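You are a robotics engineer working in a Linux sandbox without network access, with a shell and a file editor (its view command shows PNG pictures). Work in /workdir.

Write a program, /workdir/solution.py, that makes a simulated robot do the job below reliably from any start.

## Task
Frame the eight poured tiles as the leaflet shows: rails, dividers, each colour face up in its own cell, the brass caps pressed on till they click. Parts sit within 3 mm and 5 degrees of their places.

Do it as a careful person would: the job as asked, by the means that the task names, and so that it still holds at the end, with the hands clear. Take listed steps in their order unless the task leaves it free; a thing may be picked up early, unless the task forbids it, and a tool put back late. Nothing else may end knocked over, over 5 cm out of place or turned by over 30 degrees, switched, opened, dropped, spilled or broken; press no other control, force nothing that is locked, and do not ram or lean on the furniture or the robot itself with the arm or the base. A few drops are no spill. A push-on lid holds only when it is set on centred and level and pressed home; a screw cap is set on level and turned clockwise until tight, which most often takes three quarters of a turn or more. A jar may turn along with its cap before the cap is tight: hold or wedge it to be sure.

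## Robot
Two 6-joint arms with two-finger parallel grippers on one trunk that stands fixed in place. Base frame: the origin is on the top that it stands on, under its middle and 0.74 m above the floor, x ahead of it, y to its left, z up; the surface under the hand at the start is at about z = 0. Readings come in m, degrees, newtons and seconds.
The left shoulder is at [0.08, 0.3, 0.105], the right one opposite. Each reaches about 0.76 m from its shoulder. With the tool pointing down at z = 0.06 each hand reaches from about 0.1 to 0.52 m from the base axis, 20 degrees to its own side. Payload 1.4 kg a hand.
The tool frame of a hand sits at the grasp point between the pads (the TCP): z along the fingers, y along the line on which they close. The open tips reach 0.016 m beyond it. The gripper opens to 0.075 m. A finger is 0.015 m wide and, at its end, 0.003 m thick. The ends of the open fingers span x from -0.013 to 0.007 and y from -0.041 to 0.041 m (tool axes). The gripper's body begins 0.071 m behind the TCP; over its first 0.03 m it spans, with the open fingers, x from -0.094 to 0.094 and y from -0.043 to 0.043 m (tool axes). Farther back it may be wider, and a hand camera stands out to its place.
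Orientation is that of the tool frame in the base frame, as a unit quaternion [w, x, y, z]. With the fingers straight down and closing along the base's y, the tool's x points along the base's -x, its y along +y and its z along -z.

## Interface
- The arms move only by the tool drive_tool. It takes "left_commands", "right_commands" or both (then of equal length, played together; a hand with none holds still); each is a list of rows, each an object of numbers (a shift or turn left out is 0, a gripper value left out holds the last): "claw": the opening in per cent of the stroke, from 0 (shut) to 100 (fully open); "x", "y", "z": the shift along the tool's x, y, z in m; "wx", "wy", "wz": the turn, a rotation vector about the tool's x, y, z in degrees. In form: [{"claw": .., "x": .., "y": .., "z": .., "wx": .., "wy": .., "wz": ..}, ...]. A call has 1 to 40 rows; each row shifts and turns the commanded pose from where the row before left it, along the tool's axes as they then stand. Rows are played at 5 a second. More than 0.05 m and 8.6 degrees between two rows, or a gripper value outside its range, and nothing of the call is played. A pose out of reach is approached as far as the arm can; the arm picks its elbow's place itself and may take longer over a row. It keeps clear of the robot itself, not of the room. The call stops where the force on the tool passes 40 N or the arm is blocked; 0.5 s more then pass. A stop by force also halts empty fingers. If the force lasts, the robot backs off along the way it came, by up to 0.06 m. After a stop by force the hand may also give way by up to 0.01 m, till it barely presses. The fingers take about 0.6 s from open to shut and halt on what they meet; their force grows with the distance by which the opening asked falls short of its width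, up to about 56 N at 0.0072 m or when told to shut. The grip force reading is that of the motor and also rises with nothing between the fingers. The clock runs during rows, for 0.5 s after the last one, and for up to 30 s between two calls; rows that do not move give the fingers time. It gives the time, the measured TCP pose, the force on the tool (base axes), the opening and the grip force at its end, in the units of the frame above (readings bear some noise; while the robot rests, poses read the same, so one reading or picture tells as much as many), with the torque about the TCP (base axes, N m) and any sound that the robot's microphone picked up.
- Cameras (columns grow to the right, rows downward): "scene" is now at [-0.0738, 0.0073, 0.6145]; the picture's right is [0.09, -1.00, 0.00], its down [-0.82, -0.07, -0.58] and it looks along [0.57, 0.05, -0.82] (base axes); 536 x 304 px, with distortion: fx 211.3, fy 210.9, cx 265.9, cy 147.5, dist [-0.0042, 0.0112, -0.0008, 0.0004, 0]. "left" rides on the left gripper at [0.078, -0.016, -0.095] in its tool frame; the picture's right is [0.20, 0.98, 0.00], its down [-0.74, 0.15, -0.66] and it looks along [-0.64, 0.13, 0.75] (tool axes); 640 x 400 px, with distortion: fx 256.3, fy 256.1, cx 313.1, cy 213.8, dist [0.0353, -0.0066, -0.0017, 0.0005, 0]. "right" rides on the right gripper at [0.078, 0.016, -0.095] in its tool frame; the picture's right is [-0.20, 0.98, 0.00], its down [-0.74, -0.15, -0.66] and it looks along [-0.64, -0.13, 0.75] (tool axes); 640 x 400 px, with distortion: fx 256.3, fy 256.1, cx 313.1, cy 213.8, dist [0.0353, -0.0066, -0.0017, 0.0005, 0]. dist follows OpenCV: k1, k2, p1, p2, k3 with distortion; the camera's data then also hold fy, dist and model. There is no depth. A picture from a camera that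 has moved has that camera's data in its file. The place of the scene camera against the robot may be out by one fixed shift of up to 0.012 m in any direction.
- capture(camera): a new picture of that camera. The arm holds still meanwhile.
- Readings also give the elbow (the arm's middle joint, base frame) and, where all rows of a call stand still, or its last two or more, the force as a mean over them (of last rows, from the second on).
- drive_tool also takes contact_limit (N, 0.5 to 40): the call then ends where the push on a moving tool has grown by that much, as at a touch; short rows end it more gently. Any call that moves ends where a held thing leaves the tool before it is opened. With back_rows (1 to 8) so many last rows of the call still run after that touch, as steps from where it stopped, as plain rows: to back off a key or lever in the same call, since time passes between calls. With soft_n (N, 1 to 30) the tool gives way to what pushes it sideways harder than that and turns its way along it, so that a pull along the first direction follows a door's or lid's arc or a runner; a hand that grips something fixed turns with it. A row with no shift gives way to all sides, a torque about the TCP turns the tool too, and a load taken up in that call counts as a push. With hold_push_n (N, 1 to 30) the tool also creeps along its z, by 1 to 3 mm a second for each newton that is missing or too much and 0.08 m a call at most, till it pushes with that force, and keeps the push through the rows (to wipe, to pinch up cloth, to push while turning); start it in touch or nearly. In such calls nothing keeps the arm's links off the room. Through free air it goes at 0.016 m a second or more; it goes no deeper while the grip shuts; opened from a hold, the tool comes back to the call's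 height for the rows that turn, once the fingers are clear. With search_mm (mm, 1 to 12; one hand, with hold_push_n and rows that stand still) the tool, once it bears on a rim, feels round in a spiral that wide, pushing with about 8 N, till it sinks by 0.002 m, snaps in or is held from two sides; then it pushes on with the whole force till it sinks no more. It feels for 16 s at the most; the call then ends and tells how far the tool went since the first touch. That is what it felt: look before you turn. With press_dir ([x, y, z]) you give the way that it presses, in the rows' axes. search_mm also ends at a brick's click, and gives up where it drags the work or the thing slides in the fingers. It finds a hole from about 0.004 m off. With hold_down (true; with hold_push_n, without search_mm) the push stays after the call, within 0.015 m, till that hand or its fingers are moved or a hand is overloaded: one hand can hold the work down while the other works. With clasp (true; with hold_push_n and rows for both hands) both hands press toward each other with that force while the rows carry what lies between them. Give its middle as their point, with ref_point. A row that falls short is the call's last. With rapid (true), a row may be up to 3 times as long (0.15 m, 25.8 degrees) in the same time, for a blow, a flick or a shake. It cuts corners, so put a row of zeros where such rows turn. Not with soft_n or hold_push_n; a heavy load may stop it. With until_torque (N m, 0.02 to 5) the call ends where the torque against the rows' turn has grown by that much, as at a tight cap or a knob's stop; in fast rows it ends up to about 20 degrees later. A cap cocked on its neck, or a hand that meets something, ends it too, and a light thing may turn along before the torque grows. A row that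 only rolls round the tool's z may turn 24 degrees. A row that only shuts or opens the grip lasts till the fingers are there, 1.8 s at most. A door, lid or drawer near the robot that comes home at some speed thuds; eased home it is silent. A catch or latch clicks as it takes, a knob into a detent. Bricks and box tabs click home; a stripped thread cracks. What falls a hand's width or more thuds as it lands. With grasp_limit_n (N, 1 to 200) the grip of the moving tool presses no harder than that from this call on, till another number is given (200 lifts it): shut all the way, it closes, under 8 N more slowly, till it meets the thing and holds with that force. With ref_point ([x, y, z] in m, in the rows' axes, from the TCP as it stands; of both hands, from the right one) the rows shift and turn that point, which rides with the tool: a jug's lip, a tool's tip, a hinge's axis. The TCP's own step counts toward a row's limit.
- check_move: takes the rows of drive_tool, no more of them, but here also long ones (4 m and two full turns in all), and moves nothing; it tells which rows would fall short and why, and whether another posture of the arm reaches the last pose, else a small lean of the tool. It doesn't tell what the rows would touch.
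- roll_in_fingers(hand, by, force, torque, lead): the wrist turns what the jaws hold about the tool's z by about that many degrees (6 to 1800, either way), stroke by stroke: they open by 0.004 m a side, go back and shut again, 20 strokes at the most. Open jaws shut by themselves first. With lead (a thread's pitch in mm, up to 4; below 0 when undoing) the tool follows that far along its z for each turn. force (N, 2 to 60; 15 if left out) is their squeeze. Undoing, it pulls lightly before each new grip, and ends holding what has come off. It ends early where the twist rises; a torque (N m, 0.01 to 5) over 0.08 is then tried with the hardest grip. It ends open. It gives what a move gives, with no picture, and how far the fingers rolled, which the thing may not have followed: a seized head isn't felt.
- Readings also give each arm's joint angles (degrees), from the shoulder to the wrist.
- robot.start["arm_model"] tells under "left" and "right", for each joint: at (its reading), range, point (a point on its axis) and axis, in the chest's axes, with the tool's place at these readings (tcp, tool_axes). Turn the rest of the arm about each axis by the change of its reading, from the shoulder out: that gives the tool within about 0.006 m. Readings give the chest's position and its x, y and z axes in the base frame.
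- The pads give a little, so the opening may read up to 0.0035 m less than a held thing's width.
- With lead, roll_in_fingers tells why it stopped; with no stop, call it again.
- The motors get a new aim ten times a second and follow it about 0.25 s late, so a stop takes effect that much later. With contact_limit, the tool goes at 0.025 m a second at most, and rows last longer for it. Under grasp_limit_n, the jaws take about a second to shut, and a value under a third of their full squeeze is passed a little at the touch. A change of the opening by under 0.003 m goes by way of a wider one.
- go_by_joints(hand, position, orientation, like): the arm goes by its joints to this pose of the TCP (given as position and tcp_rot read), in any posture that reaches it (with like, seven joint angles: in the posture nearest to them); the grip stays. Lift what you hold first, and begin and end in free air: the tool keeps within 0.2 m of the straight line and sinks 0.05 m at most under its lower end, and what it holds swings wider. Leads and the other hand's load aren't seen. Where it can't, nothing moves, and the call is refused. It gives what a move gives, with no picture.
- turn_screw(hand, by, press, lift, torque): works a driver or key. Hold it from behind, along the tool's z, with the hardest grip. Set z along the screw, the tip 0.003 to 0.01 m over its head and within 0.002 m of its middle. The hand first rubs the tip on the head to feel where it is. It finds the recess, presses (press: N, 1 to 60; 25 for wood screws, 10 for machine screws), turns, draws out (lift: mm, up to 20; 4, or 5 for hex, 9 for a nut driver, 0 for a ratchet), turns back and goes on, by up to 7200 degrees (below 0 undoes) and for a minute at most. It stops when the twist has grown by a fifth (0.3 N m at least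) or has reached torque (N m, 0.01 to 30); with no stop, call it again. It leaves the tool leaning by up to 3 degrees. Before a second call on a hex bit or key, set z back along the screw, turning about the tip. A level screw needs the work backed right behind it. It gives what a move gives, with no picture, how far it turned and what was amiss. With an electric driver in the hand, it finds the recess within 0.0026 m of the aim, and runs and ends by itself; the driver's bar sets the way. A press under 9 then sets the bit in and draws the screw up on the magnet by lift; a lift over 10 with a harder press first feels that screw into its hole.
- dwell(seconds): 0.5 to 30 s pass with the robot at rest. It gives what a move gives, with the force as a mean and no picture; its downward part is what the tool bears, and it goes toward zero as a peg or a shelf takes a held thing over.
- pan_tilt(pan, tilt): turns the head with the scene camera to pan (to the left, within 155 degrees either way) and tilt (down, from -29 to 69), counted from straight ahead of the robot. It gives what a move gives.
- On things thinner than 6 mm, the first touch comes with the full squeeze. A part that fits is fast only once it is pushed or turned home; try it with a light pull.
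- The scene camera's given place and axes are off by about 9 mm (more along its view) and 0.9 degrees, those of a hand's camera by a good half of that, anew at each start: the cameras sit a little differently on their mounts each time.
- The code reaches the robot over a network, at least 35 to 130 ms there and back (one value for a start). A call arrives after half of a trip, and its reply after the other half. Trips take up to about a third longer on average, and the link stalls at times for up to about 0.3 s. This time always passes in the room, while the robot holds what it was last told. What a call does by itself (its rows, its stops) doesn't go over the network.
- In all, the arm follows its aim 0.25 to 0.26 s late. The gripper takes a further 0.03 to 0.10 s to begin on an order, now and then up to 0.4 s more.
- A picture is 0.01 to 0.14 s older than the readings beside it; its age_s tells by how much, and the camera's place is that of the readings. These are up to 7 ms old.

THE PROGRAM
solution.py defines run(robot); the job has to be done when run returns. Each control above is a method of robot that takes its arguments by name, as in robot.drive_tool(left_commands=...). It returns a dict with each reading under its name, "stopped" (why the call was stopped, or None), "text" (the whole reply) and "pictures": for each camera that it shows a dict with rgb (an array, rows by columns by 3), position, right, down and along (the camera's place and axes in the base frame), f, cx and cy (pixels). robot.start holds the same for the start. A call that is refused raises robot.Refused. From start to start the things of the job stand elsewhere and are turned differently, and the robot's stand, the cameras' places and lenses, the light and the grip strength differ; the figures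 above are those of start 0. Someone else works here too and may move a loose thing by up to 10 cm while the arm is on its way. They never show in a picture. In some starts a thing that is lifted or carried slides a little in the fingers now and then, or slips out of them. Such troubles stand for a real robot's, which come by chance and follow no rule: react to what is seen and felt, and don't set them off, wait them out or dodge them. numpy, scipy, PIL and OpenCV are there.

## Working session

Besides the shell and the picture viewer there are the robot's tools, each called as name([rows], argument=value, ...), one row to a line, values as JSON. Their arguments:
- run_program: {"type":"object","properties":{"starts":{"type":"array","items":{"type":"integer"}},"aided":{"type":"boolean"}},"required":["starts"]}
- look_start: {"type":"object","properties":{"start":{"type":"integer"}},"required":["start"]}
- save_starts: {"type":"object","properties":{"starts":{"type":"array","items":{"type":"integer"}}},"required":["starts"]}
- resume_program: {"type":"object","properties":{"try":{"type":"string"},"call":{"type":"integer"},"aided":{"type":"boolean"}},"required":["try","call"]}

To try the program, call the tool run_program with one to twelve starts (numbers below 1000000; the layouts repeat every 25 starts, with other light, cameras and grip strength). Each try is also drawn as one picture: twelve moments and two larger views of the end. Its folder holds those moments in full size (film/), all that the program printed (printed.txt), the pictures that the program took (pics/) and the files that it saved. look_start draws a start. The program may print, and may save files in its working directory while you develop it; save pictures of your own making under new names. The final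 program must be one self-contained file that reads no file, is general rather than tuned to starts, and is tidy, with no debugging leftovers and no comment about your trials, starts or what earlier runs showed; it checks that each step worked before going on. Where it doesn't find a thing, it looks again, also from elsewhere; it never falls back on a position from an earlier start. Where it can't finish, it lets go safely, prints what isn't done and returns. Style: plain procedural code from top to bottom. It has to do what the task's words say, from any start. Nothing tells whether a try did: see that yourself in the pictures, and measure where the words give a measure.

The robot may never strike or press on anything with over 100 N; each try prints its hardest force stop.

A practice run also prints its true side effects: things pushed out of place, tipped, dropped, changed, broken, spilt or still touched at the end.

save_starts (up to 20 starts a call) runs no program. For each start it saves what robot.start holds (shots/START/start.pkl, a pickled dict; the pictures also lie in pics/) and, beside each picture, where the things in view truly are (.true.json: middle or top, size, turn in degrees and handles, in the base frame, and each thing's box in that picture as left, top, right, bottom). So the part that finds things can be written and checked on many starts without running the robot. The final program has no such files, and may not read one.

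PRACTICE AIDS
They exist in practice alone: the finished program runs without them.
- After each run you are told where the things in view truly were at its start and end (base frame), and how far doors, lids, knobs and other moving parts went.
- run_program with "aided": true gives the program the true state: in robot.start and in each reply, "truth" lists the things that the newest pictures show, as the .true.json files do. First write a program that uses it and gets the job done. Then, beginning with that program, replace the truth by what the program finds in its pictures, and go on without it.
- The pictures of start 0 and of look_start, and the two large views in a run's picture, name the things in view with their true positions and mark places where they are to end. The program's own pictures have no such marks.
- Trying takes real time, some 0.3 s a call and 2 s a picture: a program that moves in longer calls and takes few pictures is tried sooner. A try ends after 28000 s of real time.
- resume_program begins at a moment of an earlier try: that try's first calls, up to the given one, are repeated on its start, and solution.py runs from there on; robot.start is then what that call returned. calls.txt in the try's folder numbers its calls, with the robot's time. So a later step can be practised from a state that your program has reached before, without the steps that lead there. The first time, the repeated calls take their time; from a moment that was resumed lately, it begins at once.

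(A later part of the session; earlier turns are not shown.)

```bash
cd /workdir; cat src/p4*.py src/p5*.py
```

```text
# ---------------------------------------------------------------- finding things

KIND_COLOUR = {"nest": "dark", **{colour: colour for colour in TILES}, "long rail": "brown", "short rail": "brown",
               "long divider": "white", "short divider": "white", "cap": "brass"}
LOOKALIKES = [{"dark", "brown", "grey", "peg"}, {"white", "cream", "grey"}, {"brass", "gold", "peg"}]
# The parts lie within this reach of the nest: (x from, x to, y from, y to).
KIT_AREA = np.array([-0.42, 0.38, -0.53, 0.53])
CELL = 2 * MM
MAP_CORNER, MAP_SIZE = np.array([-0.2, -1.2]), (550, 1200)


def cover(view, bodies, colours=tuple(COLOURS)):
    """The clear pixels of a view less the solids of these colours. The board's face stays, as things may lie there."""
    mask = view["clear"].copy()
    for solids, frame, _ in bodies:
        for part in solids:
            points = apply(frame, part["edges"][:, :3])
            small = np.ptp(part["corners"], axis=0)[:2].min() < 0.15
            if part["colour"] in colours and small and (points[:, 2] > 0.012).any():
                pixels = np.round(project(view, points[points[:, 2] > 0.012])).astype(np.int32)
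                cv2.fillConvexPoly(mask, cv2.convexHull(pixels), 0)
    return mask


def clear_of_arms(view):
    """The pixels of a scene picture that the arms do not cover."""
    clear = np.ones(view["image"].shape[:2], np.uint8)
    for hand in HANDS:
        tool, points, _ = chain(world[hand], world[hand]["joints"])
        corners = np.vstack([points[0] * (1, 1, 0), points, tool[:3, 3]])
        for point in apply(inverse(camera_pose(view)), np.linspace(corners[:-1], corners[1:], 12).reshape(-1, 3)):
            radius = 0.045 * view["f"] * np.linalg.norm(point) / max(point[2], 0.05) ** 2
            cv2.circle(clear, project(view, point).astype(int).tolist(), int(radius), 0, -1)
    return clear


def chance_of(view, name):
    """For each pixel, how much it looks like the table or like the top of a thing of this colour."""
    if "chances" not in view:
        image = cv2.GaussianBlur(view["image"], (0, 0), 0.3 if view["camera"] == "scene" else 1.2)
        light, red, yellow = cv2.split(tint(image) - tint(TABLE))
        hue, depth, value = cv2.split(cv2.cvtColor(image, cv2.COLOR_RGB2HSV))
        plain = ramp(np.abs(red), 0.3, 0.15)
        pale, far = ramp(np.abs(red + 0.15), 0.35, 0.25), view["camera"] == "scene"
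        chances = view["chances"] = {
            "table": ramp(np.abs(light + 0.05), 0.2, 0.13) * ramp(np.abs(yellow), 0.3, 0.18) * plain,
            "bare": np.float32((np.abs(light + 0.06) < 0.15) & (np.abs(yellow - 0.03) < 0.15) & (np.abs(red) < 0.11)),
            "dark": ramp(light, -0.06, -0.18),
            "white": pale * ramp(yellow, -0.08, -0.22) * (ramp(light, 0.05, 0.12) if far else ramp(light, -0.25, -0.1)),
            "cream": pale * ramp(light, 0.05, 0.12) * ramp(yellow, -0.36, -0.24) * ramp(yellow, 0.12, 0.02),
            "brown": ramp(light, -0.14, -0.28) * ramp(red, -0.1, 0.02) * ramp(red, 0.7, 0.5) * (
                ramp(light, -0.95, -0.75) * ramp(yellow, 0.45, 0.25) if far
                else ramp(light, -1.4, -1.2) * ramp(red - yellow, 0.0, 0.2)),
            "brass": ramp(yellow, 0.2, 0.45) * ramp(light, -0.03, -0.12) * ramp(np.abs(hue - 40), 18, 12)}
        for colour in set(TILES) - {"cream"}:
            own = cv2.cvtColor(np.float32([[COLOURS[colour]]]), cv2.COLOR_RGB2HSV)[0, 0]
            chances[colour] = ramp(np.abs((hue - own[0] + 180) % 360 - 180), *((16, 11) if colour in (
                "red", "pink", "gold") else (30, 20))) * ramp(value / own[2], 0.55, 0.7)
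            chances[colour] *= ramp(depth, 0.42, 0.52) if colour in ("gold", "red") else ramp(depth, 0.15, 0.27)
    return view["chances"][name]


def from_above(view, image, corner, size, height):
    """An image of a view laid out on the plane at this height; rows run along x and columns along y."""
    points = np.dstack([corner + np.stack(np.indices(size), -1) * CELL, np.full(size, height)])
    camera = camera_pose(view)
    steep = np.linalg.norm(points - camera[:3, 3], axis=-1) < 3.5 * (camera[2, 3] - height)
    return sample(image, np.where(steep[..., None], project(view, apply(inverse(camera), points)), -1e4))


def templates(kind, yaw):
    """Weights over the top of a thing and over a band around it."""
    length, width = HALF[kind][:2]
    reach = int((np.hypot(length, width) + 0.014) / CELL)
    x, y = np.meshgrid(*[np.arange(-reach, reach + 1) * CELL] * 2, indexing="ij")
    along, across = np.abs(x * np.cos(yaw) + y * np.sin(yaw)), np.abs(y * np.cos(yaw) - x * np.sin(yaw))
    outside = np.hypot(x, y) - length if kind == "cap" else np.maximum(along - length, across - width)
    inside = np.clip(-outside / CELL + 0.3, 0, 1) * (outside > (-0.009 if kind == "nest" else -1))
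    band = (outside > (0.006 if kind == "cap" else 0.003)) & (outside < 0.011) | (
        (kind == "nest") & (outside < -0.015) & (outside > -0.025))
    band = band * np.where((along > length) & (across < width) & (length > 2 * width), 4.0, 1.0)
    return (inside / inside.sum()).astype(np.float32), (band / band.sum()).astype(np.float32)


def spot(view, kind, area):
    """Places in an area where a view shows a thing of this kind that is not yet known, as (score, pose)."""
    corner, size = area[::2], tuple(((area[1::2] - area[::2]) / CELL).astype(int))
    colour = KIND_COLOUR[upright(kind)]
    alike = {colour, "black"}.union(*(group for group in LOOKALIKES if colour in group))
    seen = cv2.erode(cover(view, bodies_in(view), alike), np.ones((3, 3))).astype(np.float32)
    chance = chance_of(view, colour)
    foreign = chance + (kind != "nest") * 0.3 * (1 - chance_of(view, "table"))
    layers = np.dstack([1.4 * chance - 0.4, foreign]) * seen[..., None] - np.float32([0.2, 0]) * (1 - seen[..., None])
    layers = from_above(view, layers, corner, size, HALF[kind][2] * (1 if kind == "cap" else 2))
    rows, columns = np.nonzero(cv2.blur(layers[..., 0], (3, 3)) > 0.3)
    if not len(rows):
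        return []
    pad = int(HALF[kind].max() / CELL) + 8
    low = np.maximum([rows.min() - pad, columns.min() - pad], 0)
    layers = cv2.split(layers[low[0]:rows.max() + pad, low[1]:columns.max() + pad])
    yaws = np.arange(0, min(symmetry(kind), np.pi), 0.004 / HALF[kind].max())
    best, best_yaw = np.full(layers[0].shape, -1.0), np.zeros(layers[0].shape)
    for yaw in yaws[np.abs(np.sin(yaws)) < 0.4] if kind == "nest" else yaws:
        inside, band = (cv2.filter2D(layer, -1, weights, borderType=cv2.BORDER_CONSTANT)
                        for layer, weights in zip(layers, templates(kind, yaw)))
        best_yaw[inside - band > best], best = yaw, np.maximum(best, inside - band)
    peaks = np.argwhere((best > 0.15) & (best >= cv2.dilate(best, np.ones((9, 9)))))
    return [(best[r, c], flat_pose(*(corner + (low + (r, c)) * CELL), HALF[kind][2], best_yaw[r, c])) for r, c in peaks]


def symmetry(kind):
    """The least turn that leaves a thing looking the same."""
    if kind.endswith(STANCES[1]):
        return 2 * np.pi
    return np.pi if is_bar(kind) else np.pi / 2 if upright(kind) in TILES else 15 * DEG


def twins(kind):
    """The turns that leave a thing looking the same."""
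    return pose(axes=turn(Z * np.arange(0, 2 * np.pi - 0.01, symmetry(kind))[:, None]))


def most_level(part, frame):
    """The stance in which a part with this pose is most level, and its pose in that stance."""
    ways = [(part + stance, way) for stance in STANCES for way in frame @ twins(part) @ inverse(stance_turn(part + stance))]
    return max(ways, key=lambda way: way[1][2, 2])


def footprint(thing, corner, grow):
    points = apply(thing["pose"], (HALF[thing["kind"]] + grow) * [(1, 1, 0), (1, -1, 0), (-1, -1, 0), (-1, 1, 0)])
    return np.round((points[:, :2] - corner) / CELL).astype(np.int32)[:, ::-1]


def distance_to(things, points):
    """Distance from points to the nearest of these things, taken as boxes; below 0 inside one."""
    least = np.full(points.shape[:-1], 1.0)
    for thing in things:
        beyond = np.abs((points - thing["pose"][:3, 3]) @ thing["pose"][:3, :3]) - HALF[thing["kind"]]
        least = np.minimum(least, np.linalg.norm(np.maximum(beyond, 0), axis=-1) + np.minimum(beyond.max(-1), 0))
    return least


def standing(but=None):
    return [thing for thing in world["things"] if thing["state"] in ("loose", "set") and thing is not but]


def spine(kind):
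    """Points along the middle of a thing, a half width short of its ends."""
    return np.linspace(-1, 1, 25)[:, None] * X * (HALF[kind][0] - HALF[kind][1])


def kit_area():
    return KIT_AREA + np.repeat(world["nest"]["pose"][:2, 3], 2)


def lost(kind):
    return [thing for thing in world["things"] if thing["state"] == "lost" and thing["kind"] == kind]


def resting_pose(kind, frame):
    """The level pose at which a thing would rest here, on the table or on what lies there."""
    points = apply(frame, spine(kind)) * (1, 1, 0)
    tops = [thing["pose"][2, 3] + HALF[thing["kind"]][2] for thing in standing()
            if distance_to([thing], points + Z * thing["pose"][2, 3]).min() < 0]
    return flat_pose(*frame[:2, 3], max(tops + [0]) + HALF[kind][2], yaw_of(frame))


def is_on_table(kind, frame):
    """Whether a pose is not deep in what the map has as blocked, as that of a picture on the leaflet is."""
    return np.median(room_at(apply(frame, spine(kind)))) > -0.008 - 1.5 * HALF[kind][1]


def sightings(view, kind, area):
    """Like spot, for a thing that may also lie on the board or on other parts."""
    eye, found = camera_pose(view)[:3, 3], []
    for score, frame in spot(view, kind, area):
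        rise = resting_pose(kind, frame)[2, 3] - frame[2, 3]
        frame = resting_pose(kind, shifted(frame, (eye - frame[:3, 3]) * rise / (eye[2] - HALF[kind][2])))
        if is_on_table(kind, frame):
            found.append((score, frame))
    return found


def find_parts(view):
    """Finds the parts that lie flat on the table in a view, the likeliest first; their edges must fit."""
    found = [(score, frame, kind) for kind in PARTS for score, frame in spot(view, kind, kit_area())]
    for score, frame, kind in sorted(found, key=lambda entry: -entry[0]):
        points = apply(frame, spine(kind))
        free = distance_to(standing(), points).min() > 0.5 * HALF[kind][1]
        if lost(kind) and free and np.median(room_at(points)) > -0.025 - 2 * HALF[kind][1]:
            fitted, samples, share = fit_alone([scene_of(view)], SHAPES[kind], frame,
                                               np.diag(spread((8, 8, 0.1), (0.1, 0.1, 6)) ** 2), stages_for(view))
            if samples >= 5 and share > 0.5 and share + score > 0.95:
                lay(lost(kind)[0], fitted, 6, 0.003 / HALF[kind][0] / DEG)


def find_board(view):
    """Finds the nest with the board in it, trying errors of the camera along its view.

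    From then on the nest is the fixed point of the filter.
    """
    nest, board = world["nest"], world["board"]
    nest["state"] = board["state"] = "lost"
    found = []
    for depth in np.arange(-45, 61, 15) * MM:
        world["head"]["errors"] = np.r_[Z * depth, 0, 0, 0]
        found += [(score, depth, frame) for score, frame in spot(view, "nest", np.array([0.0, 0.8, -0.8, 0.8]))]
    score, depth, frame = max(found, key=lambda entry: entry[0], default=(0, 0, 0))
    world["head"]["errors"] = np.r_[Z * depth, 0, 0, 0]
    if score < 0.3:
        return False
    lay(nest, frame @ flat_pose(0, 0, 0, np.pi * (frame[0, 0] < 0)), 20, 3)
    in_nest = pose(Z * (BOARD_TOP - HALF["board"][2] - HALF["nest"][2]))
    tie(board, in_nest, nest, BOARD_PLAY)
    if not study(view):
        return False
    nest["state"] = "set"
    forget(nest["slot"], spread(0.02, 0.01))
    tie(board, in_nest, nest, BOARD_PLAY)
    return True


def wide_patches(mask, width, area):
    """The parts of a mask that are at least so wide and so large, in cells."""
    _, patches, sizes, _ = cv2.connectedComponentsWithStats(
        cv2.morphologyEx(mask.astype(np.uint8), cv2.MORPH_OPEN, np.ones((width, width))))
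    return np.uint8((patches > 0) & (sizes[patches, cv2.CC_STAT_AREA] > area))


def map_table(view):
    """Adds the bare table that a view shows to the map; all else may be something tall."""
    layers = np.dstack([chance_of(view, "bare") * view["clear"], cover(view, bodies_in(view))])
    bare, seen = cv2.split(from_above(view, layers.astype(np.float32), MAP_CORNER, MAP_SIZE, 0.0))
    known = (seen > 0.5) & (world["bare"] > 0)
    if not world["bare"].any() or (bare[known] > 0.5).sum() > 0.55 * known.sum():
        world["bare"] |= wide_patches(bare > 0.5, 7, 600)
    for thing in standing():
        cv2.fillConvexPoly(world["bare"], footprint(thing, MAP_CORNER, 0.012), 1)
    free = world["bare"].copy()
    for place in (world["left"]["points"][0, :2], world["right"]["points"][0, :2], np.zeros(2)):
        cv2.circle(free, ((place - MAP_CORNER) / CELL).astype(int)[::-1], 90, 1, -1)
    blocked = wide_patches(1 - free, 13, 900)
    world["room"] = CELL * (cv2.distanceTransform(1 - blocked, cv2.DIST_L2, 5)
                            - cv2.distanceTransform(blocked, cv2.DIST_L2, 5))


def room_at(points):
    """Distance on the map to the nearest place that is not known to be free; below 0 inside one."""
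    cells = np.clip(((points[..., :2] - MAP_CORNER) / CELL).astype(int), 0, np.array(MAP_SIZE) - 1)
    return world["room"][cells[..., 0], cells[..., 1]]


# ---------------------------------------------------------------- clearance

TALL = 0.2
PEGS = np.array([(x, y, 14) for x in (69, -69) for y in (133, -133)]) * MM
HALF["peg"] = np.array([4, 4, 10]) * MM
# Balls (x, y, z, radius) in the tool's frame; a finger's y counts from its pad outward.
FINGER_BALLS = np.array([(6, 2, 15, 1), (-4, 2, 15, 1), (5, 3, 4, 2), (-4, 3, 4, 2), (-13, 3, 4, 2),
                         (4, 4, -9, 3), (-9, 4, -9, 3), (-22, 4, -9, 3), (0, 8, -27, 7), (-18, 8, -27, 7),
                         (-36, 8, -27, 7), (-10, 15, -54, 18), (-70, 25, -62, 22)]) * MM
BODY_BALLS = np.array([(-43, 0, -100, 45), (-43, 0, -140, 35), (30, 0, -92, 22), (80, 12, -95, 21),
                       (80, -12, -95, 21)]) * MM
# The balls by which the robot keeps a hand clear of itself.
GUARD_BALLS = np.array([(-35, 0, -82, 65), (82, 19, -126, 11), (82, -19, -126, 11), (-1, 0, -35, 23), (-51, 0, -58, 30)]) * MM


def hand_balls(opening):
    return np.vstack([(FINGER_BALLS + (0, opening / 2, 0, 0)) * (1, side, 1, 1) for side in (-1, 1)] + [BODY_BALLS])


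def thing_balls(kind, frame):
    """Small balls that fill a thing's lower rim, in the frame that its pose is given in."""
    half = HALF[kind] - 3 * MM
    points = [(x, y, -half[2]) for x in np.linspace(-half[0], half[0], int(half[0] / 0.008) + 2) for y in (-half[1], half[1])]
    return np.c_[apply(frame, np.array(points)), np.full(len(points), 3 * MM)]


def obstacles(but=None):
    pegs = [{"kind": "peg", "pose": world["board"]["pose"] @ pose(place)} for place in PEGS]
    return standing(but) + pegs


def tall_distance(points):
    """Distance to whatever stands where the table is not bare. The leaflet behind the nest leans back."""
    behind = np.clip(points[..., 0] - world["nest"]["pose"][0, 3] - 0.1, 0, 0.5 * np.abs(points[..., 2]))
    return np.maximum(room_at(points - behind[..., None] * X), points[..., 2] - TALL)


def foot_of(hand):
    return apply(step(world[hand]["errors"][10:16]), world[hand]["points"][:1])[0] * (1, 1, 0)


def rod_distance(points, start, end):
    span = (end - start)[..., None, :]
    offsets = points - start[..., None, :]
    share = np.clip((offsets * span).sum(-1, keepdims=True) / (span * span).sum(-1, keepdims=True), 0, 1)
    return np.linalg.norm(offsets - share * span, axis=-1)


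def body_distance(arm, joints, balls):
    """Least distance from balls on the tool to the robot's upper arm, its two feet and its post."""
    tool, links, _ = chain(arm, joints)
    points = apply(tool, balls[:, :3])
    feet = [world[hand]["points"][0] * (1, 1, 0) + (0.007, 0, 0.046) for hand in HANDS]
    rods = [(foot - 0.073 * Y, foot + 0.073 * Y, 0.04) for foot in feet]
    rods += [(-0.005 * X, -0.005 * X + 0.6 * Z, 0.05), (links[..., 1, :], links[..., 2, :], 0.05)]
    return (np.min([rod_distance(points, start, end) - radius for start, end, radius in rods], 0) - balls[:, 3]).min(-1)


def clearances(hand, joints, balls, things):
    """For each posture, the least distance to the table, to these things, and to tall things and the robot."""
    tool, links, _ = true_chain(world[hand], joints)
    points, radii = apply(tool, balls[:, :3]), balls[:, 3]
    low, near = points[..., 2] - radii < 0.07, np.ones(points.shape[:-1])
    near[low] = distance_to(things, points[low])
    forearm = np.concatenate([links[..., 2:, :], (links[..., 2:3, :] + 2 * links[..., 3:4, :]) / 3], -2)
    post = (foot_of("left") + foot_of("right")) / 2 - X * 0.06
    around = np.min([(tall_distance(points) - radii).min(-1), tall_distance(forearm).min(-1) - 0.04,
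                     rod_distance(forearm, post, post + 0.6 * Z).min(-1) - 0.08,
                     body_distance(world[hand], joints, np.vstack([GUARD_BALLS, balls[balls[:, 3] < 4 * MM]]))], 0)
    return np.minimum((points[..., 2] - radii).min(-1), forearm[..., 2].min(-1) - 0.035), (near - radii).min(-1), around


# ---------------------------------------------------------------- moving

PARK = np.radians([-145, 15, 50, 80, 90, 0])
STROKE = 0.075


def order(control, **arguments):
    """Works one of the robot's controls and notes the readings."""
    reply = getattr(world["robot"], control)(**arguments)
    world["clicks"] += "snap" in str(reply.get("heard"))
    if "left_position" in reply:
        world["reply"] = reply
        for hand in HANDS:
            axes = Rotation.from_quat(np.roll(reply[hand + "_tcp_rot"], -1)).as_matrix()
            guess = np.radians(reply[hand + "_joint angles"])[JOINTS]
            world[hand]["joints"] = solve(world[hand], pose(reply[hand + "_position"], axes), guess, chain)[0]
            if reply["stopped"]:
                world[hand]["aim"] = world[hand]["joints"]
    return reply


def tool_pose(hand):
    return true_chain(world[hand], world[hand]["joints"])[0]


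def opening_of(hand):
    return world["reply"][hand + "_opening"]


def held_by(hand):
    return next((thing for thing in world["things"] if thing["state"] == hand), None)


def pose_of(thing):
    return tool_pose(thing["state"]) @ thing["pose"] if thing["state"] in HANDS else thing["pose"]


def rows_along(hand, path, pace):
    """Rows that take the tool along a path of joint angles; at pace 1 they are about as long as allowed."""
    arm = world[hand]
    path = np.vstack([arm["aim"], path])
    dense = np.concatenate(np.linspace(path[:-1], path[1:], 30, axis=1))
    frames = chain(arm, dense)[0]
    lengths = np.linalg.norm((gap(frames[:-1], frames[1:]) / spread(45, 7.7)).reshape(-1, 2, 3), axis=2).max(1)
    counts = np.r_[0, np.cumsum(lengths / pace + 1e-9)]
    marks = np.linspace(0, counts[-1], int(counts[-1]) + 2)
    frames = chain(arm, np.transpose([np.interp(marks, counts, column) for column in dense.T]))[0]
    steps = gap(np.eye(4), inverse(frames[:-1]) @ frames[1:]) / (1, 1, 1, DEG, DEG, DEG)
    return [dict(zip(("x", "y", "z", "wx", "wy", "wz"), row.tolist())) for row in steps]


def play(hand, rows, **options):
    """Plays rows. Tells whether they ended at a touch; any other stop is a failure."""
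    for first in range(0, len(rows), 40):
        reply = order("drive_tool", **{hand + "_commands": rows[first:first + 40]}, **options)
        if reply["stopped"]:
            if "contact_limit" not in options:
                raise Failed(f"the {hand} arm stopped: {reply['stopped']}")
            return True
    return False


def follow(hand, path, pace, **options):
    """Moves along a path of joint angles. The arm ends a little off at random, so its aim follows only in part."""
    arm = world[hand]
    far = np.abs(path[-1] - arm["aim"]).max() > 10 * DEG
    touched = play(hand, rows_along(hand, path, pace), **options)
    goal = true_chain(arm, path[-1])[0]
    short = any("out of reach" in key for key in world["reply"]) and not is_near(tool_pose(hand), goal, 4, 2)
    arm["awkward"] += [goal] * (short and not touched)
    arm["aim"] = arm["joints"] if touched or far or short else path[-1] + 0.4 * (arm["joints"] - path[-1])
    return touched


def set_claw(hand, opening, force=200):
    play(hand, [{"claw": float(np.clip(100 * opening / STROKE, 0, 100))}, {}], grasp_limit_n=force)


def trace(hand, frames, pace, **options):
    """Takes the tool through true poses that lie close together."""
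    joints, room = solve(world[hand], frames, world[hand]["joints"])
    if room.min() < -0.5 * DEG:
        world[hand]["awkward"].append(frames[-1])
        raise Failed(f"the {hand} arm can't reach that far")
    return follow(hand, joints, pace, **options)


def glide(hand, goal, pace=0.3, **options):
    """Takes the tool straight to a true pose."""
    start = tool_pose(hand)
    return trace(hand, moved(start, gap(start, goal) * np.linspace(0.25, 1, 4)[:, None]), pace, **options)


def outward(hand, places):
    way = (places - foot_of(hand)) * (1, 1, 0)
    return way / np.linalg.norm(way, axis=-1, keepdims=True)


def above(hand, frame, lift):
    """Joint angles for the tool this far over a pose, with the fingers leaning outward if the arm needs that."""
    leans = np.cross(outward(hand, frame[:3, 3]), Z) * np.arange(0, 30, 2)[:, None] * DEG
    joints, room = solve(world[hand], moved(frame, np.c_[np.tile(Z * lift, (len(leans), 1)), leans]))
    if room.max() < 0:
        raise Failed(f"the {hand} arm can't get over that place")
    return joints[np.argmax(np.minimum(room, 2 * DEG))]


def rise(hand, lift, pace=0.4):
    start = tool_pose(hand)
    follow(hand, [above(hand, start, lift * share) for share in (0.25, 0.5, 1)], pace)


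def route(hand, goal):
    """A short path of joint angles to a goal that keeps the arm and its load clear of everything."""
    start, load, things = world[hand]["joints"], held_by(hand), obstacles()
    balls = hand_balls(opening_of(hand))[np.r_[0, 4:13, 13, 17:31]]
    balls = np.vstack([balls, thing_balls(load["kind"], load["pose"])]) if load else balls
    shares = np.linspace(0, 1, 13)[1:, None]
    limits = world[hand]["range"] + (2 * DEG, -2 * DEG)
    limits[2, 0] = PARK[2]

    def margin(joints):
        table, near, around = clearances(hand, joints, balls, things)
        return np.minimum(np.minimum(table - 0.01, near), around)

    ends = margin(np.array([start, goal]))
    far = np.abs(goal - start).max()
    best = (-np.inf, None)
    for count, scatter in ((1, 0), (24, 4), (40, 10), (60, 20), (90, 35), (120, 35), (120, 50)):
        vias = np.linspace(start, goal, 4)[1:3] + scatter * DEG * (
            world["random"].normal(size=(count, 2, 6)) * (0.7, 0.6, 0.6, 0.6, 0.1, 0.7 * min(far, 1))
            - world["random"].random((count, 1, 1)) * (0, 1.5, -0.3, 0, 0, 0))
        corners = np.concatenate([np.tile(start, (count, 1, 1)), np.clip(vias, *limits.T), np.tile(goal, (count, 1, 1))], 1)
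        paths = (corners[:, :-1, None] + shares * np.diff(corners, axis=1)[:, :, None]).reshape(count, -1, 6)
        needed = np.minimum(ends[0] - 2 * MM + 0.03 * np.abs(paths - start).max(-1),
                            ends[1] - 2 * MM + 0.03 * np.abs(paths - goal).max(-1))
        lack = np.minimum(margin(paths) - np.minimum(needed, 0.018), 0).min(1)
        scores = 1000 * lack - np.linalg.norm(np.diff(corners, axis=1) * (1, 2, 1, 0.5, 0.5, 0.3), axis=2).sum(1)
        best = max(best, (scores.max(), corners[scores.argmax(), 1:]), key=lambda entry: entry[0])
        if lack[scores.argmax()] > -0.2 * MM:
            return best[1]
    if lack.max() < -8 * MM:
        raise Failed(f"no clear way for the {hand} arm")
    return best[1]


def is_parked(hand):
    return np.abs(world[hand]["joints"] - PARK).max() < 20 * DEG


def park(hands):
    for hand in hands:
        if not is_parked(hand):
            follow(hand, route(hand, PARK), 1)


def travel(hand, goal):
    """Takes an arm to these joint angles, after the other arm has made room."""
    park([other for other in HANDS if other != hand])
    for _ in range(3):
        follow(hand, route(hand, goal), 0.7 if held_by(hand) else 1)
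        if is_near(tool_pose(hand), true_chain(world[hand], goal)[0], 12, 4):
            return
    raise Failed(f"the {hand} arm did not get to its place")


def look(camera):
    view = make_view(camera, order("capture", camera=camera)["pictures"][camera])
    if camera != "scene":
        world[camera]["joints"] = view["joints"]
    view["matched"] = world["nest"]["state"] != "lost" and study(view)
    return view
```

```bash
cd /workdir; cat src/p6*.py src/p7*.py
```

```text
# ---------------------------------------------------------------- looking around

def view_over(hand, point, distance, ways):
    """Joint angles from which the hand's camera sees a point from about this far, aslant along one of these ways."""
    way = outward(hand, point)
    yaws, pitches, leans = (grid.ravel() * DEG for grid in np.meshgrid(range(-90, 91, 15), range(-10, 51, 10), (0, -25, 25)))
    axes = turn(np.cross(way, Z) * pitches[:, None] + way * leans[:, None])
    axes = axes @ turn(Z * (np.arctan2(way[1], way[0]) + yaws[:, None])) @ DOWN
    joints, room = solve(world[hand], pose(point - axes @ (0.03, 0, distance), axes))
    least = np.min(clearances(hand, joints, hand_balls(STROKE), obstacles()), 0)
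    slant = (axes @ (-0.048, 0, distance + 0.095) @ np.transpose(ways)).max(1) / (distance + 0.1)
    scores = 5 * np.minimum(slant, 0.6) - 0.3 * np.abs(yaws) - np.abs(pitches - 0.1) - 2 * np.abs(leans)
    scores = np.where((room > 2 * DEG) & (least > 0.025), scores, -np.inf)
    return joints[scores.argmax()] if np.isfinite(scores.max()) else None


def glance(hands, point, distance, way=np.zeros(3)):
    """The view of a point from the first of these hands that can get there; or None."""
    for hand in hands:
        joints = view_over(hand, point, distance, [way])
        if joints is not None:
            travel(hand, joints)
            return take_stock(look(hand))
    return None


def handiest(point):
    """The hands by their distance from a point; one that is out already counts as nearer."""
    return sorted(HANDS, key=lambda hand: np.linalg.norm(point - foot_of(hand)) + 0.15 * is_parked(hand))


def peer_at(point):
    """Looks at a point and the table around it from some new side."""
    for _ in range(12):
        aim = (point + world["random"].normal(size=3) * 0.05) * (1, 1, 0)
        if glance([HANDS[world["random"].integers(2)]], aim, world["random"].uniform(0.11, 0.26)):
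            return


def shows_table(view, thing):
    """Whether a view shows bare table where a good part of a thing's top should be."""
    half = HALF[thing["kind"]]
    top = np.array([(x, y, 1) for x in np.linspace(-0.8, 0.8, 9) for y in (-0.5, 0, 0.5)]) * half
    pixels = project(view, apply(inverse(camera_pose(view)) @ thing["pose"], top))
    return sample(chance_of(view, "table"), pixels[None]).mean() > 0.2


def take_stock(view):
    """Loose parts that a view shows to be gone are lost, and the bare table in it is mapped."""
    if view["matched"]:
        for thing in standing():
            if thing["state"] == "loose" and thing["samples"] > 5 and thing["agreement"] < 0.4 and shows_table(view, thing):
                thing["state"] = "lost"
        map_table(view)
    return view


def overview():
    """Looks at everything with the scene camera, with both arms out of its way."""
    park(HANDS)
    return take_stock(look("scene"))


def find_camera(hand):
    """Learns where the camera sits against the fingers, from a picture taken at rest."""
    arm, picture = world[hand], order("capture", camera=hand)["pictures"][hand]
    arm["nominal mount"] = arm["mount"] = inverse(chain(arm, arm["joints"])[0]) @ given_pose(picture)
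    mount = find_mount(make_view(hand, picture), arm["nominal mount"], opening_of(hand))
    arm["mount"] = arm["mount"] if mount is None else mount
    return mount is not None


def survey():
    """Finds the hands' cameras, the board and the parts, and learns the errors of both arms."""
    for hand in HANDS:
        found = False
        for bearing in (world[hand]["joints"][0] / DEG, -100):
            follow(hand, np.radians([[bearing, 0, 70, 80, 90, 0]]), 1)
            set_claw(hand, STROKE)
            found = found or find_camera(hand)
        follow(hand, [PARK], 1)
        if not found and not find_camera(hand):
            raise Failed(f"the {hand} camera does not show the fingers")
    for pan in (world["robot"].start["head pan, tilt"][0], 0, 35, -35):
        order("pan_tilt", pan=pan, tilt=58)
        if find_board(look("scene")):
            break
    else:
        raise Failed("the board is not in sight")
    view = overview()
    find_parts(view)
    study(view)
    map_table(view)
    middle = world["nest"]["pose"][:3, 3] * (1, 1, 0)
    for hand in HANDS:
        way = outward(hand, middle)
        nearer = way * max(np.linalg.norm(middle - foot_of(hand)) - 0.5, 0)
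        for shift, distance in ((0, 0.2), (0.14, 0.13), (-0.14, 0.13)):
            glance([hand], middle - nearer + np.cross(Z, way) * shift, distance)


def swirls(scenes, frame):
    """Above 0 if the top face of a tile with this pose is seen to bear a pattern, below 0 if it is seen to be plain."""
    face, amounts = np.c_[(np.indices((37, 37)).reshape(2, -1).T - 18) * MM, np.full(37 * 37, 0.01)], []
    for view, outer, others in scenes:
        points, light = apply(outer @ frame, face), np.log(view["image"].sum(2) + 30)
        lines = np.abs(cv2.GaussianBlur(light, (0, 0), 1) - cv2.GaussianBlur(light, (0, 0), 2.5))
        pixels = project(view, points)
        shown = cast(points[:, :2] / points[:, 2:], others)[0] > points[:, 2]
        shown &= ((pixels > 0) & (pixels < light.shape[::-1])).all(1)
        if -(outer @ frame)[:3, 2] @ points[0] > 0.25 * np.linalg.norm(points[0]) and shown.mean() > 0.5:
            amounts.append(np.median(sample(lines, pixels[None, shown])) - 0.005)
    return max(amounts, default=0)


def rate(kind, frame, count, share):
    """A fit as (merit, share of edges that agree, kind, pose). Sinking into things or lying aslant tells against it."""
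    kind, frame = most_level(upright(kind), frame @ stance_turn(kind))
    points = apply(frame, np.vstack([part["edges"][:, :3] for part in SHAPES[kind]]))
    sunk = -min(points[:, 2].min(), distance_to(standing()[1:2], points).min())
    share -= 0.2 * ramp(sunk, 2 * MM, 6 * MM) + 0.08 * ramp(np.arccos(min(frame[2, 2], 1)), 8 * DEG, 30 * DEG)
    return (count + 20) ** (0.25 if is_bar(kind) else 1) * (share - 0.5), share, kind, frame


def fit_stance(scenes, kind, starts):
    """The best fit of a thing from these starts in one stance."""
    sway = 0.005 / HALF[kind].max() / DEG
    doubt, stress = np.diag(spread(5, (10 if is_bar(kind) else sway, sway, sway)) ** 2), 4 if is_bar(kind) else 1
    for stages, kept in ((((14, 2), (7, 1)), 3), (((6, 1), (3, 1), (3, 1)), 1)):
        fits = [fit_alone(scenes, SHAPES[kind], start, doubt, stages, stress) for start in starts]
        fits.sort(key=lambda fit: -rate(kind, *fit)[0])
        starts = [fit[0] for fit in fits[:kept]]
    return rate(kind, *fits[0])


def best_stance(part, scenes, frame):
    """How a part lies near a pose, from several views: the share of edges that agree, its kind and its pose."""
    random, area, fits = world["random"], np.repeat(frame[:2, 3], 2) + np.array([-1, 1, -1, 1]) * (HALF[part][0] + 0.06), []
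    for kind in (part, part + STANCES[1]):
        seen = [max(sightings(view, kind, area), key=lambda entry: entry[0], default=(0, frame))[1] for view, _, _ in scenes]
        scatter = spread(3, (4, 0.005 / HALF[kind].max() / DEG, 0.003 / HALF[kind].max() / DEG))
        starts = [resting_pose(kind, guess) @ step(scatter * random.normal(size=6) * (number > 0))
                  for guess in seen + [frame] for number in range(5)]
        fits.append(fit_stance(scenes, kind, starts))
    best = max(fits, key=lambda fit: fit[0])
    for kind in [part + stance for stance in STANCES]:
        bases = best[3] @ pose(Z * (HALF[kind][2] - HALF[best[2]][2])), resting_pose(kind, best[3])
        yaws = np.arange(0, symmetry(kind) - 0.01, np.pi / 6 if part == "cap" else np.pi)
        fits += [fit_stance(scenes, kind, [base @ flat_pose(0, 0, 0, yaw)]) for yaw in yaws for base in bases]
    world["fits"] = fits
    _, share, kind, frame = max(fits, key=lambda fit: fit[0])
    faces = frame @ stance_turn(kind) @ pose(axes=turn(np.outer((0, np.pi), X)))
    return share, *most_level(part, max(faces[:1 + (part in TILES)], key=lambda face: swirls(scenes, face)))


def views_around(part, frame):
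    """Scenes that show a part near this pose from three sides."""
    middle, end = frame[:3, 3], frame[:3, 0] * max(HALF[part][0] - 0.04, 0)
    hands, scenes = handiest(middle), []
    way = outward(hands[0], middle)
    side = frame[:3, 1] if is_bar(part) else np.cross(Z, way)
    for point, way in ((middle + end, side), (middle - end, -side), (middle, way * (not is_bar(part)))):
        view = glance(hands, point, 0.07 if part == "cap" else 0.11, way) or glance(hands, point, 0.2, way)
        scenes += [scene_of(view)] if view else []
    return scenes


def examine(thing, frame):
    """Looks closely at what may be a lost part. Notes how it lies, if the edges of some stance fit."""
    part, share = upright(thing["kind"]), 0
    for _ in range(2):
        scenes, aim = views_around(part, frame), frame[:3, 3]
        if not scenes:
            break
        share, kind, frame = best_stance(part, scenes, frame)
        if share < 0.45 or np.linalg.norm(frame[:3, 3] - aim) < 0.025:
            break
    if share < 0.65 or not is_on_table(kind, frame):
        return False
    thing.update(kind=kind, state="loose", pose=frame)
    forget(thing["slot"], spread(1, (1.5, 0.001 / HALF[part][0] / DEG, 0.001 / HALF[part][0] / DEG)))
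    return True


def search(thing):
    """Looks for a lost part: around its last place, then from the head, then all over the table."""
    part, area, tried = upright(thing["kind"]), kit_area(), []
    last = resting_pose(part, thing["pose"])
    grid = [np.array([x, y, 0]) for y in np.linspace(area[2] + 0.1, area[3] - 0.1, 5) for x in (0.58, 0.38, 0.18)]
    for point in [last[:3, 3], None] + sorted(grid, key=lambda point: np.linalg.norm(point - last[:3, 3])):
        view = overview() if point is None else glance(handiest(point), point, 0.17) or glance(HANDS, point, 0.24)
        found = [(score - np.linalg.norm(frame[:3, 3] - last[:3, 3]), frame) for kind in (part, part + STANCES[1])
                 for score, frame in (sightings(view, kind, area) if view else []) if score > 0.25]
        found, most = [frame for _, frame in sorted(found, key=lambda entry: -entry[0])], len(tried) + 2
        for frame in found[:1] + [last] * (point is None) + found[1:]:
            if len(tried) < most and not any(is_near(frame, other, 15, 180) for other in tried):
                tried.append(frame)
                if examine(thing, frame):
                    return
    thing["state"] = "missing"


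# ---------------------------------------------------------------- planning grasps

def seat(x, y, z, yaw):
    return flat_pose(x * MM, y * MM, z * MM + HALF["board"][2], yaw * DEG)


# The leaflet's steps. A place is a kind of part and its pose on the board; x is away from the robot, y to its left.
CELLS = [(x, y) for x in (32, -32) for y in (96, 32, -32, -96)]
STEPS = [[("long rail", seat(x, 0, 6, 90)) for x in (69, -69)],
         [("short rail", seat(0, y, 6, 0)) for y in (133, -133)],
         [("cap", seat(x, y, 18.5, 0)) for x in (69, -69) for y in (133, -133)],
         [("long divider", seat(0, 0, 5, 90))],
         [("short divider", seat(0, y, 5, 0)) for y in (64, -64, 0)],
         [(colour, seat(x, y, 10, 0)) for colour, (x, y) in zip(TILES[:4], CELLS[:4])],
         [(colour, seat(x, y, 10, 0)) for colour, (x, y) in zip(TILES[4:], CELLS[4:])]]
# How far over its seat a part is free of the others.
ENTRY = {"long rail": 20, "short rail": 14, "cap": 8} | dict.fromkeys(("long divider", "short divider") + TILES, 12)
# Where the fingers take a part: from its middle toward the hand's camera, the best first, and over its bottom.
HOLDS = {"long rail": (70, 55, 88, 35, 105), "short rail": (15, 28, 0, 40), "long divider": (45, 32, 92, 70, 15),
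         "short divider": (-17, -21, 22, 30, -30)} | dict.fromkeys(("cap",) + TILES, (0,))
TIP_HEIGHT = dict.fromkeys(HOLDS, 2.5) | dict.fromkeys(TILES, 13)
PITCHES = (*range(-15, 41, 5), 44, 48)
FINGER_GAP = 2.5 * MM


def grasps(kind, holds, pitches, rolls, heights, yaws=(0,)):
    """Poses of the tool in a thing's frame, and what each costs."""
    rank, pitch, roll, height, yaw = (grid.ravel() for grid in np.meshgrid(range(len(holds)), pitches, rolls, heights, yaws))
    axes = turn(X * roll[:, None] * DEG) @ turn(Y * pitch[:, None] * DEG) @ np.diag([1.0, -1, -1])
    side = HALF[kind][1] + FINGER_GAP + 3 * MM
    tips = apply(pose(axes=axes), np.array([(x * MM, y, 16 * MM) for x in (7, -5) for y in (side, -side)]))
    places = np.c_[np.array(holds)[rank] * MM - tips[..., 0].mean(1), -tips[..., 1].mean(1),
                   height * MM - HALF[kind][2] - tips[..., 2].min(1)]
    tools = pose(axes=turn(Z * yaw[:, None] * DEG)) @ pose(places, axes)
    low = (apply(tools, BODY_BALLS[:, :3])[..., 2] - BODY_BALLS[:, 3]).min(1) + HALF[kind][2]
    costs = 0.25 * rank + ((pitch - 12) / 25) ** 2 + (roll / 10) ** 2 + ramp(low, 0.015, 0)
    return tools[low > 0], costs[low > 0]


def setting_grasps(kind):
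    return grasps(kind, HOLDS[kind], PITCHES, [0], [TIP_HEIGHT[kind]])


def moving_grasps(kind):
    """Grasps that are only good for moving a thing; they may also lean sideways."""
    yaws = range(0, 360, 90 if upright(kind) == "cap" else 180) if kind.endswith(STANCES[1]) else [0]
    if is_bar(kind):
        holds = HOLDS[upright(kind)] + (0, -30, HALF[kind][0] / MM - 14)
        return grasps(kind, holds, PITCHES, (0, -10, 10, -18, 18, -25, 25), [2], yaws)
    if upright(kind) == "cap":
        return grasps(kind, [0], PITCHES, (0, -10, 10, -18, 18), [2], yaws)
    return grasps(kind, (0, 0.56 * HALF[kind][0] / MM), PITCHES, (0, -10, 10), (2, 13), yaws)


def flipping_grasps(kind, side, pitches, last_pitch):
    """A bar held near one end is stood on the other, past the vertical, and laid down as it pivots in the pads."""
    half, angles, pads = HALF[kind], np.linspace(110, 180, 7) * DEG, pose(Z * 0.011)
    tools, _ = grasps(kind, [side * (half[0] / MM - 32)], pitches, [0], [2])
    axes = turn(-side * Y * angles[:, None])
    frames = pose(np.outer(side * half[0] * (1 + np.cos(angles)), X) + np.outer(np.abs(axes[:, 2]) @ half, Z), axes)
    pivots = np.outer((side * 180 + last_pitch) * DEG + np.arcsin(tools[:, 2, 0]), np.linspace(0, 1, len(angles)))
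    paths = frames @ tools[:, None] @ pads @ pose(axes=turn(-Y * pivots[..., None])) @ inverse(pads)
    lack = np.maximum(2 * MM - apply(paths, FINGER_BALLS[:3, :3])[..., 2].min(-1), 0)
    clear = (apply(paths, BODY_BALLS[:, :3])[..., 2] - BODY_BALLS[:, 3]).min((1, 2)) > 8 * MM
    return tools[clear], shifted(paths, Z * lack[..., None])[clear], np.zeros(clear.sum())


def tipping_grasps(kind):
    """Grasps that bring a tumbled thing nearer to upright, with the tool's path over a spot and the cost of each."""
    half, along = HALF[kind], 1 if is_bar(kind) else 0
    if is_bar(kind) and kind.endswith(STANCES[2]):
        ways = flipping_grasps(kind, 1, (34, 40, 45), -25), flipping_grasps(kind, -1, (-18, -10, 0, 10), 30)
        return map(np.concatenate, zip(*ways))
    if is_bar(kind):
        tools, costs = grasps(kind, HOLDS[upright(kind)], range(0, 41, 8), [0], [half[2] / MM - 1], (0, 180))
    else:
        tools, costs = grasps(kind, [0], range(-48, 49, 6), [0], [half[2] / MM - 4], (0, 180))
    balance = np.arctan2(half[along], half[2]) / DEG
    angles = np.linspace(balance + 4, 90, 10)
    axes = tipped(kind, -angles[:, None])
    edges = pose(Z * (np.abs(axes[:, 2]) @ half + 3 * MM)[:, None], axes)
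    balls = hand_balls(2 * (half[1] + FINGER_GAP))
    clear = (apply(edges[:, None] @ tools, balls[:, :3])[..., 2] - balls[:, 3]).min(-1) > 0.5 * MM
    steepest = np.where(clear, np.arange(len(angles))[:, None], -1).max(0)
    costs = 0.3 * costs + 3 * ramp(angles[steepest] - balance, 20, 4) + (90 - angles[steepest]) / 45
    return tools[steepest >= 0], (edges[steepest] @ tools)[steepest >= 0, None], costs[steepest >= 0]


def strain(hand, frames, kind, lift, things):
    """What it costs to have the open fingers at these poses; infinite where that can't be."""
    costs = np.full(frames.shape[:-2], np.inf)
    wrists = apply(frames, np.array([[-0.043, 0, -0.131]]))[..., 0, :] - foot_of(hand)
    facing = (frames[..., :2, 0] * wrists[..., :2]).sum(-1) < 0.55 * np.linalg.norm(wrists[..., :2], axis=-1)
    likely = facing & (np.linalg.norm(wrists, axis=-1) < 0.65)
    if likely.any():
        joints, room = solve(world[hand], np.stack([frames[likely], shifted(frames[likely], Z * lift)]))
        table, near, around = clearances(hand, joints[0], hand_balls(2 * (HALF[kind][1] + FINGER_GAP)), things)
        room, near = room.min(0) / DEG, np.where(table > 0, near, -1)
        costs[likely] = np.where((room > 1.5) & (near > 0.3 * MM) & (around > -4 * MM), 2.5 * ramp(room, 9, 1.5)
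                                 + 3 * ramp(near, 4 * MM, 0) ** 2 + 4.5 * ramp(around, 0.025, -0.005) ** 2, np.inf)
        for awkward in world[hand]["awkward"]:
            costs[likely] += 1.5 * is_near(frames[likely], awkward, (25, 25, 100), 12)
    return costs


def ways_to_hold(hand, kind, frames, tools, lift, things):
    """For each pose of a thing and each grasp, the least cost over the thing's twins, and which twin that is."""
    costs = strain(hand, frames[..., None, None, :, :] @ twins(kind) @ tools[:, None], kind, lift, things)
    return costs.min(-1), costs.argmin(-1)


def free_spots(thing):
    """Poses at which a thing could be put down on the way: on the bare table, or on the empty board."""
    kind, area, random = thing["kind"], kit_area(), world["random"]
    places = np.c_[random.uniform(area[::2], area[1::2], (5000, 2)), np.full(5000, HALF[kind][2])]
    spots = pose(places, turn(Z * random.uniform(0, np.pi, (5000, 1))))
    points = apply(spots, spine(kind)[::3])
    width = HALF[kind][1] * (1.4 if upright(kind) in TILES else 1) + 0.016 + 0.015 * (kind not in PARTS)
    robot = np.min([np.linalg.norm(points - foot_of(hand), axis=-1) for hand in HANDS] + [
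        np.linalg.norm(points, axis=-1) + 0.04], 0) - 0.12
    spots = spots[np.min([distance_to(obstacles(thing), points), room_at(points) - 0.01, robot], 0).min(-1) > width]
    boards = world["board"]["pose"] @ np.array([seat(x, y, HALF[kind][2] / MM, yaw) for x in (-25, 0, 25)
                                                for y in (-50, 0, 50) for yaw in range(0, 180, 30)])
    points = apply(boards, spine(kind))
    inside = (np.abs(apply(inverse(world["board"]["pose"]), points)[..., :2]) < (0.055, 0.135)).all((1, 2))
    return np.concatenate([spots[:150], boards[inside & (distance_to(obstacles(thing)[2:], points).min(1) > width)]])


def cost_of(plan):
    return plan["cost"]


def make_plan(thing, place, hands=HANDS):
    """The best way to take a thing straight to its place: hand, grasp, the thing's pose on the board, and cost."""
    kind, others = thing["kind"], obstacles(thing)
    tools, costs = setting_grasps(kind)
    plans = []
    for hand in hands:
        picks, first = ways_to_hold(hand, kind, thing["pose"], tools, 0.012, others)
        sets, last = ways_to_hold(hand, kind, world["board"]["pose"] @ place, tools, (ENTRY[kind] + 4) * MM, others)
        best = np.argmin(costs + picks + sets)
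        cost = (costs + picks + sets)[best] + 0.3 * is_parked(hand)
        plans.append({"hand": hand, "cost": cost, "grasp": twins(kind)[first[best]] @ tools[best],
                      "place": place @ twins(kind)[last[best]] @ inverse(twins(kind)[first[best]])})
    return min(plans, key=cost_of)


def best_move(thing, hand, tools, paths, costs, spots, onward):
    """The best way to take a thing to one of these spots. Each grasp has the tool's path in the frame of a spot."""
    kind, others = thing["kind"], obstacles(thing)
    picks, first = ways_to_hold(hand, kind, thing["pose"], tools, 0.008, others)
    few = np.argsort(costs + picks)[:6]
    turns = twins(kind if kind in PARTS else "long rail")
    ways = (spots[:, None] @ turns)[:, :, None, None] @ paths[few]
    totals = (costs + picks)[few] + strain(hand, ways[..., ::3, :, :], kind, 0.012, others).mean(-1) + (
        onward + 2 * np.linalg.norm(spots[:, :3, 3] - thing["pose"][:3, 3], axis=1))[:, None, None]
    best = np.unravel_index(totals.argmin(), totals.shape)
    return {"hand": hand, "cost": totals.min(), "grasp": twins(kind)[first[few[best[2]]]] @ tools[few[best[2]]],
            "path": ways[best], "spot": spots[best[0]] @ turns[best[1]]}


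def make_tipping(thing, hands):
    """The best way to tip a tumbled thing toward upright on a free spot."""
    tools, paths, costs = tipping_grasps(thing["kind"])
    paths = shifted(paths, -Z * HALF[thing["kind"]][2])
    return min((best_move(thing, hand, tools, paths, costs, free_spots(thing), 0) for hand in hands), key=cost_of)


def make_relay(thing, place, hands, away=None):
    """The best way to take a thing to a free spot from which it can go on, well away from another thing."""
    kind, others, spots = thing["kind"], obstacles(thing), free_spots(thing)
    if away:
        spots = spots[distance_to([away], apply(spots, spine(kind))).min(1) > 0.18]
        spots = spots[distance_to([world["nest"]], spots[:, :3, 3] * (1, 1, 0)) > 0]
    if not len(spots):
        return {"cost": np.inf}
    onward = np.full(len(spots), np.inf)
    for hand in HANDS:
        if kind in PARTS:
            tools, costs = setting_grasps(kind)
            costs = costs + ways_to_hold(hand, kind, world["board"]["pose"] @ place, tools, (ENTRY[kind] + 4) * MM, others)[0]
        else:
            tools, _, costs = tipping_grasps(kind)
        few = np.argsort(costs)[:4]
        onward = np.minimum(onward, (costs[few] + ways_to_hold(hand, kind, spots, tools[few], 0.012, others)[0]).min(1))
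    best, (tools, costs) = np.argsort(onward)[:60], moving_grasps(kind)
    plans = [best_move(thing, hand, tools, tools[:, None], costs + 2, spots[best], onward[best]) for hand in hands]
    return min(plans, key=cost_of)


def choose_plan(thing, place, hands, away=None):
    if away:
        return make_relay(thing, place, hands, away)
    plan = make_plan(thing, place, hands) if thing["kind"] in PARTS else make_tipping(thing, hands)
    return plan if plan["cost"] < 4 + 1.5 * thing["moves"] else min(plan, make_relay(thing, place, hands), key=cost_of)


def blocker_of(thing, place):
    """A loose part without which there would be a way to take a thing; or None."""
    others = [other for other in standing(thing) if other["state"] == "loose"]
    for other in sorted(others, key=lambda other: distance_to([other], thing["pose"][:3, 3]))[:3]:
        other["state"] = "lost"
        cost = choose_plan(thing, place, HANDS)["cost"]
        other["state"] = "loose"
        if np.isfinite(cost):
            return other
    return None
```

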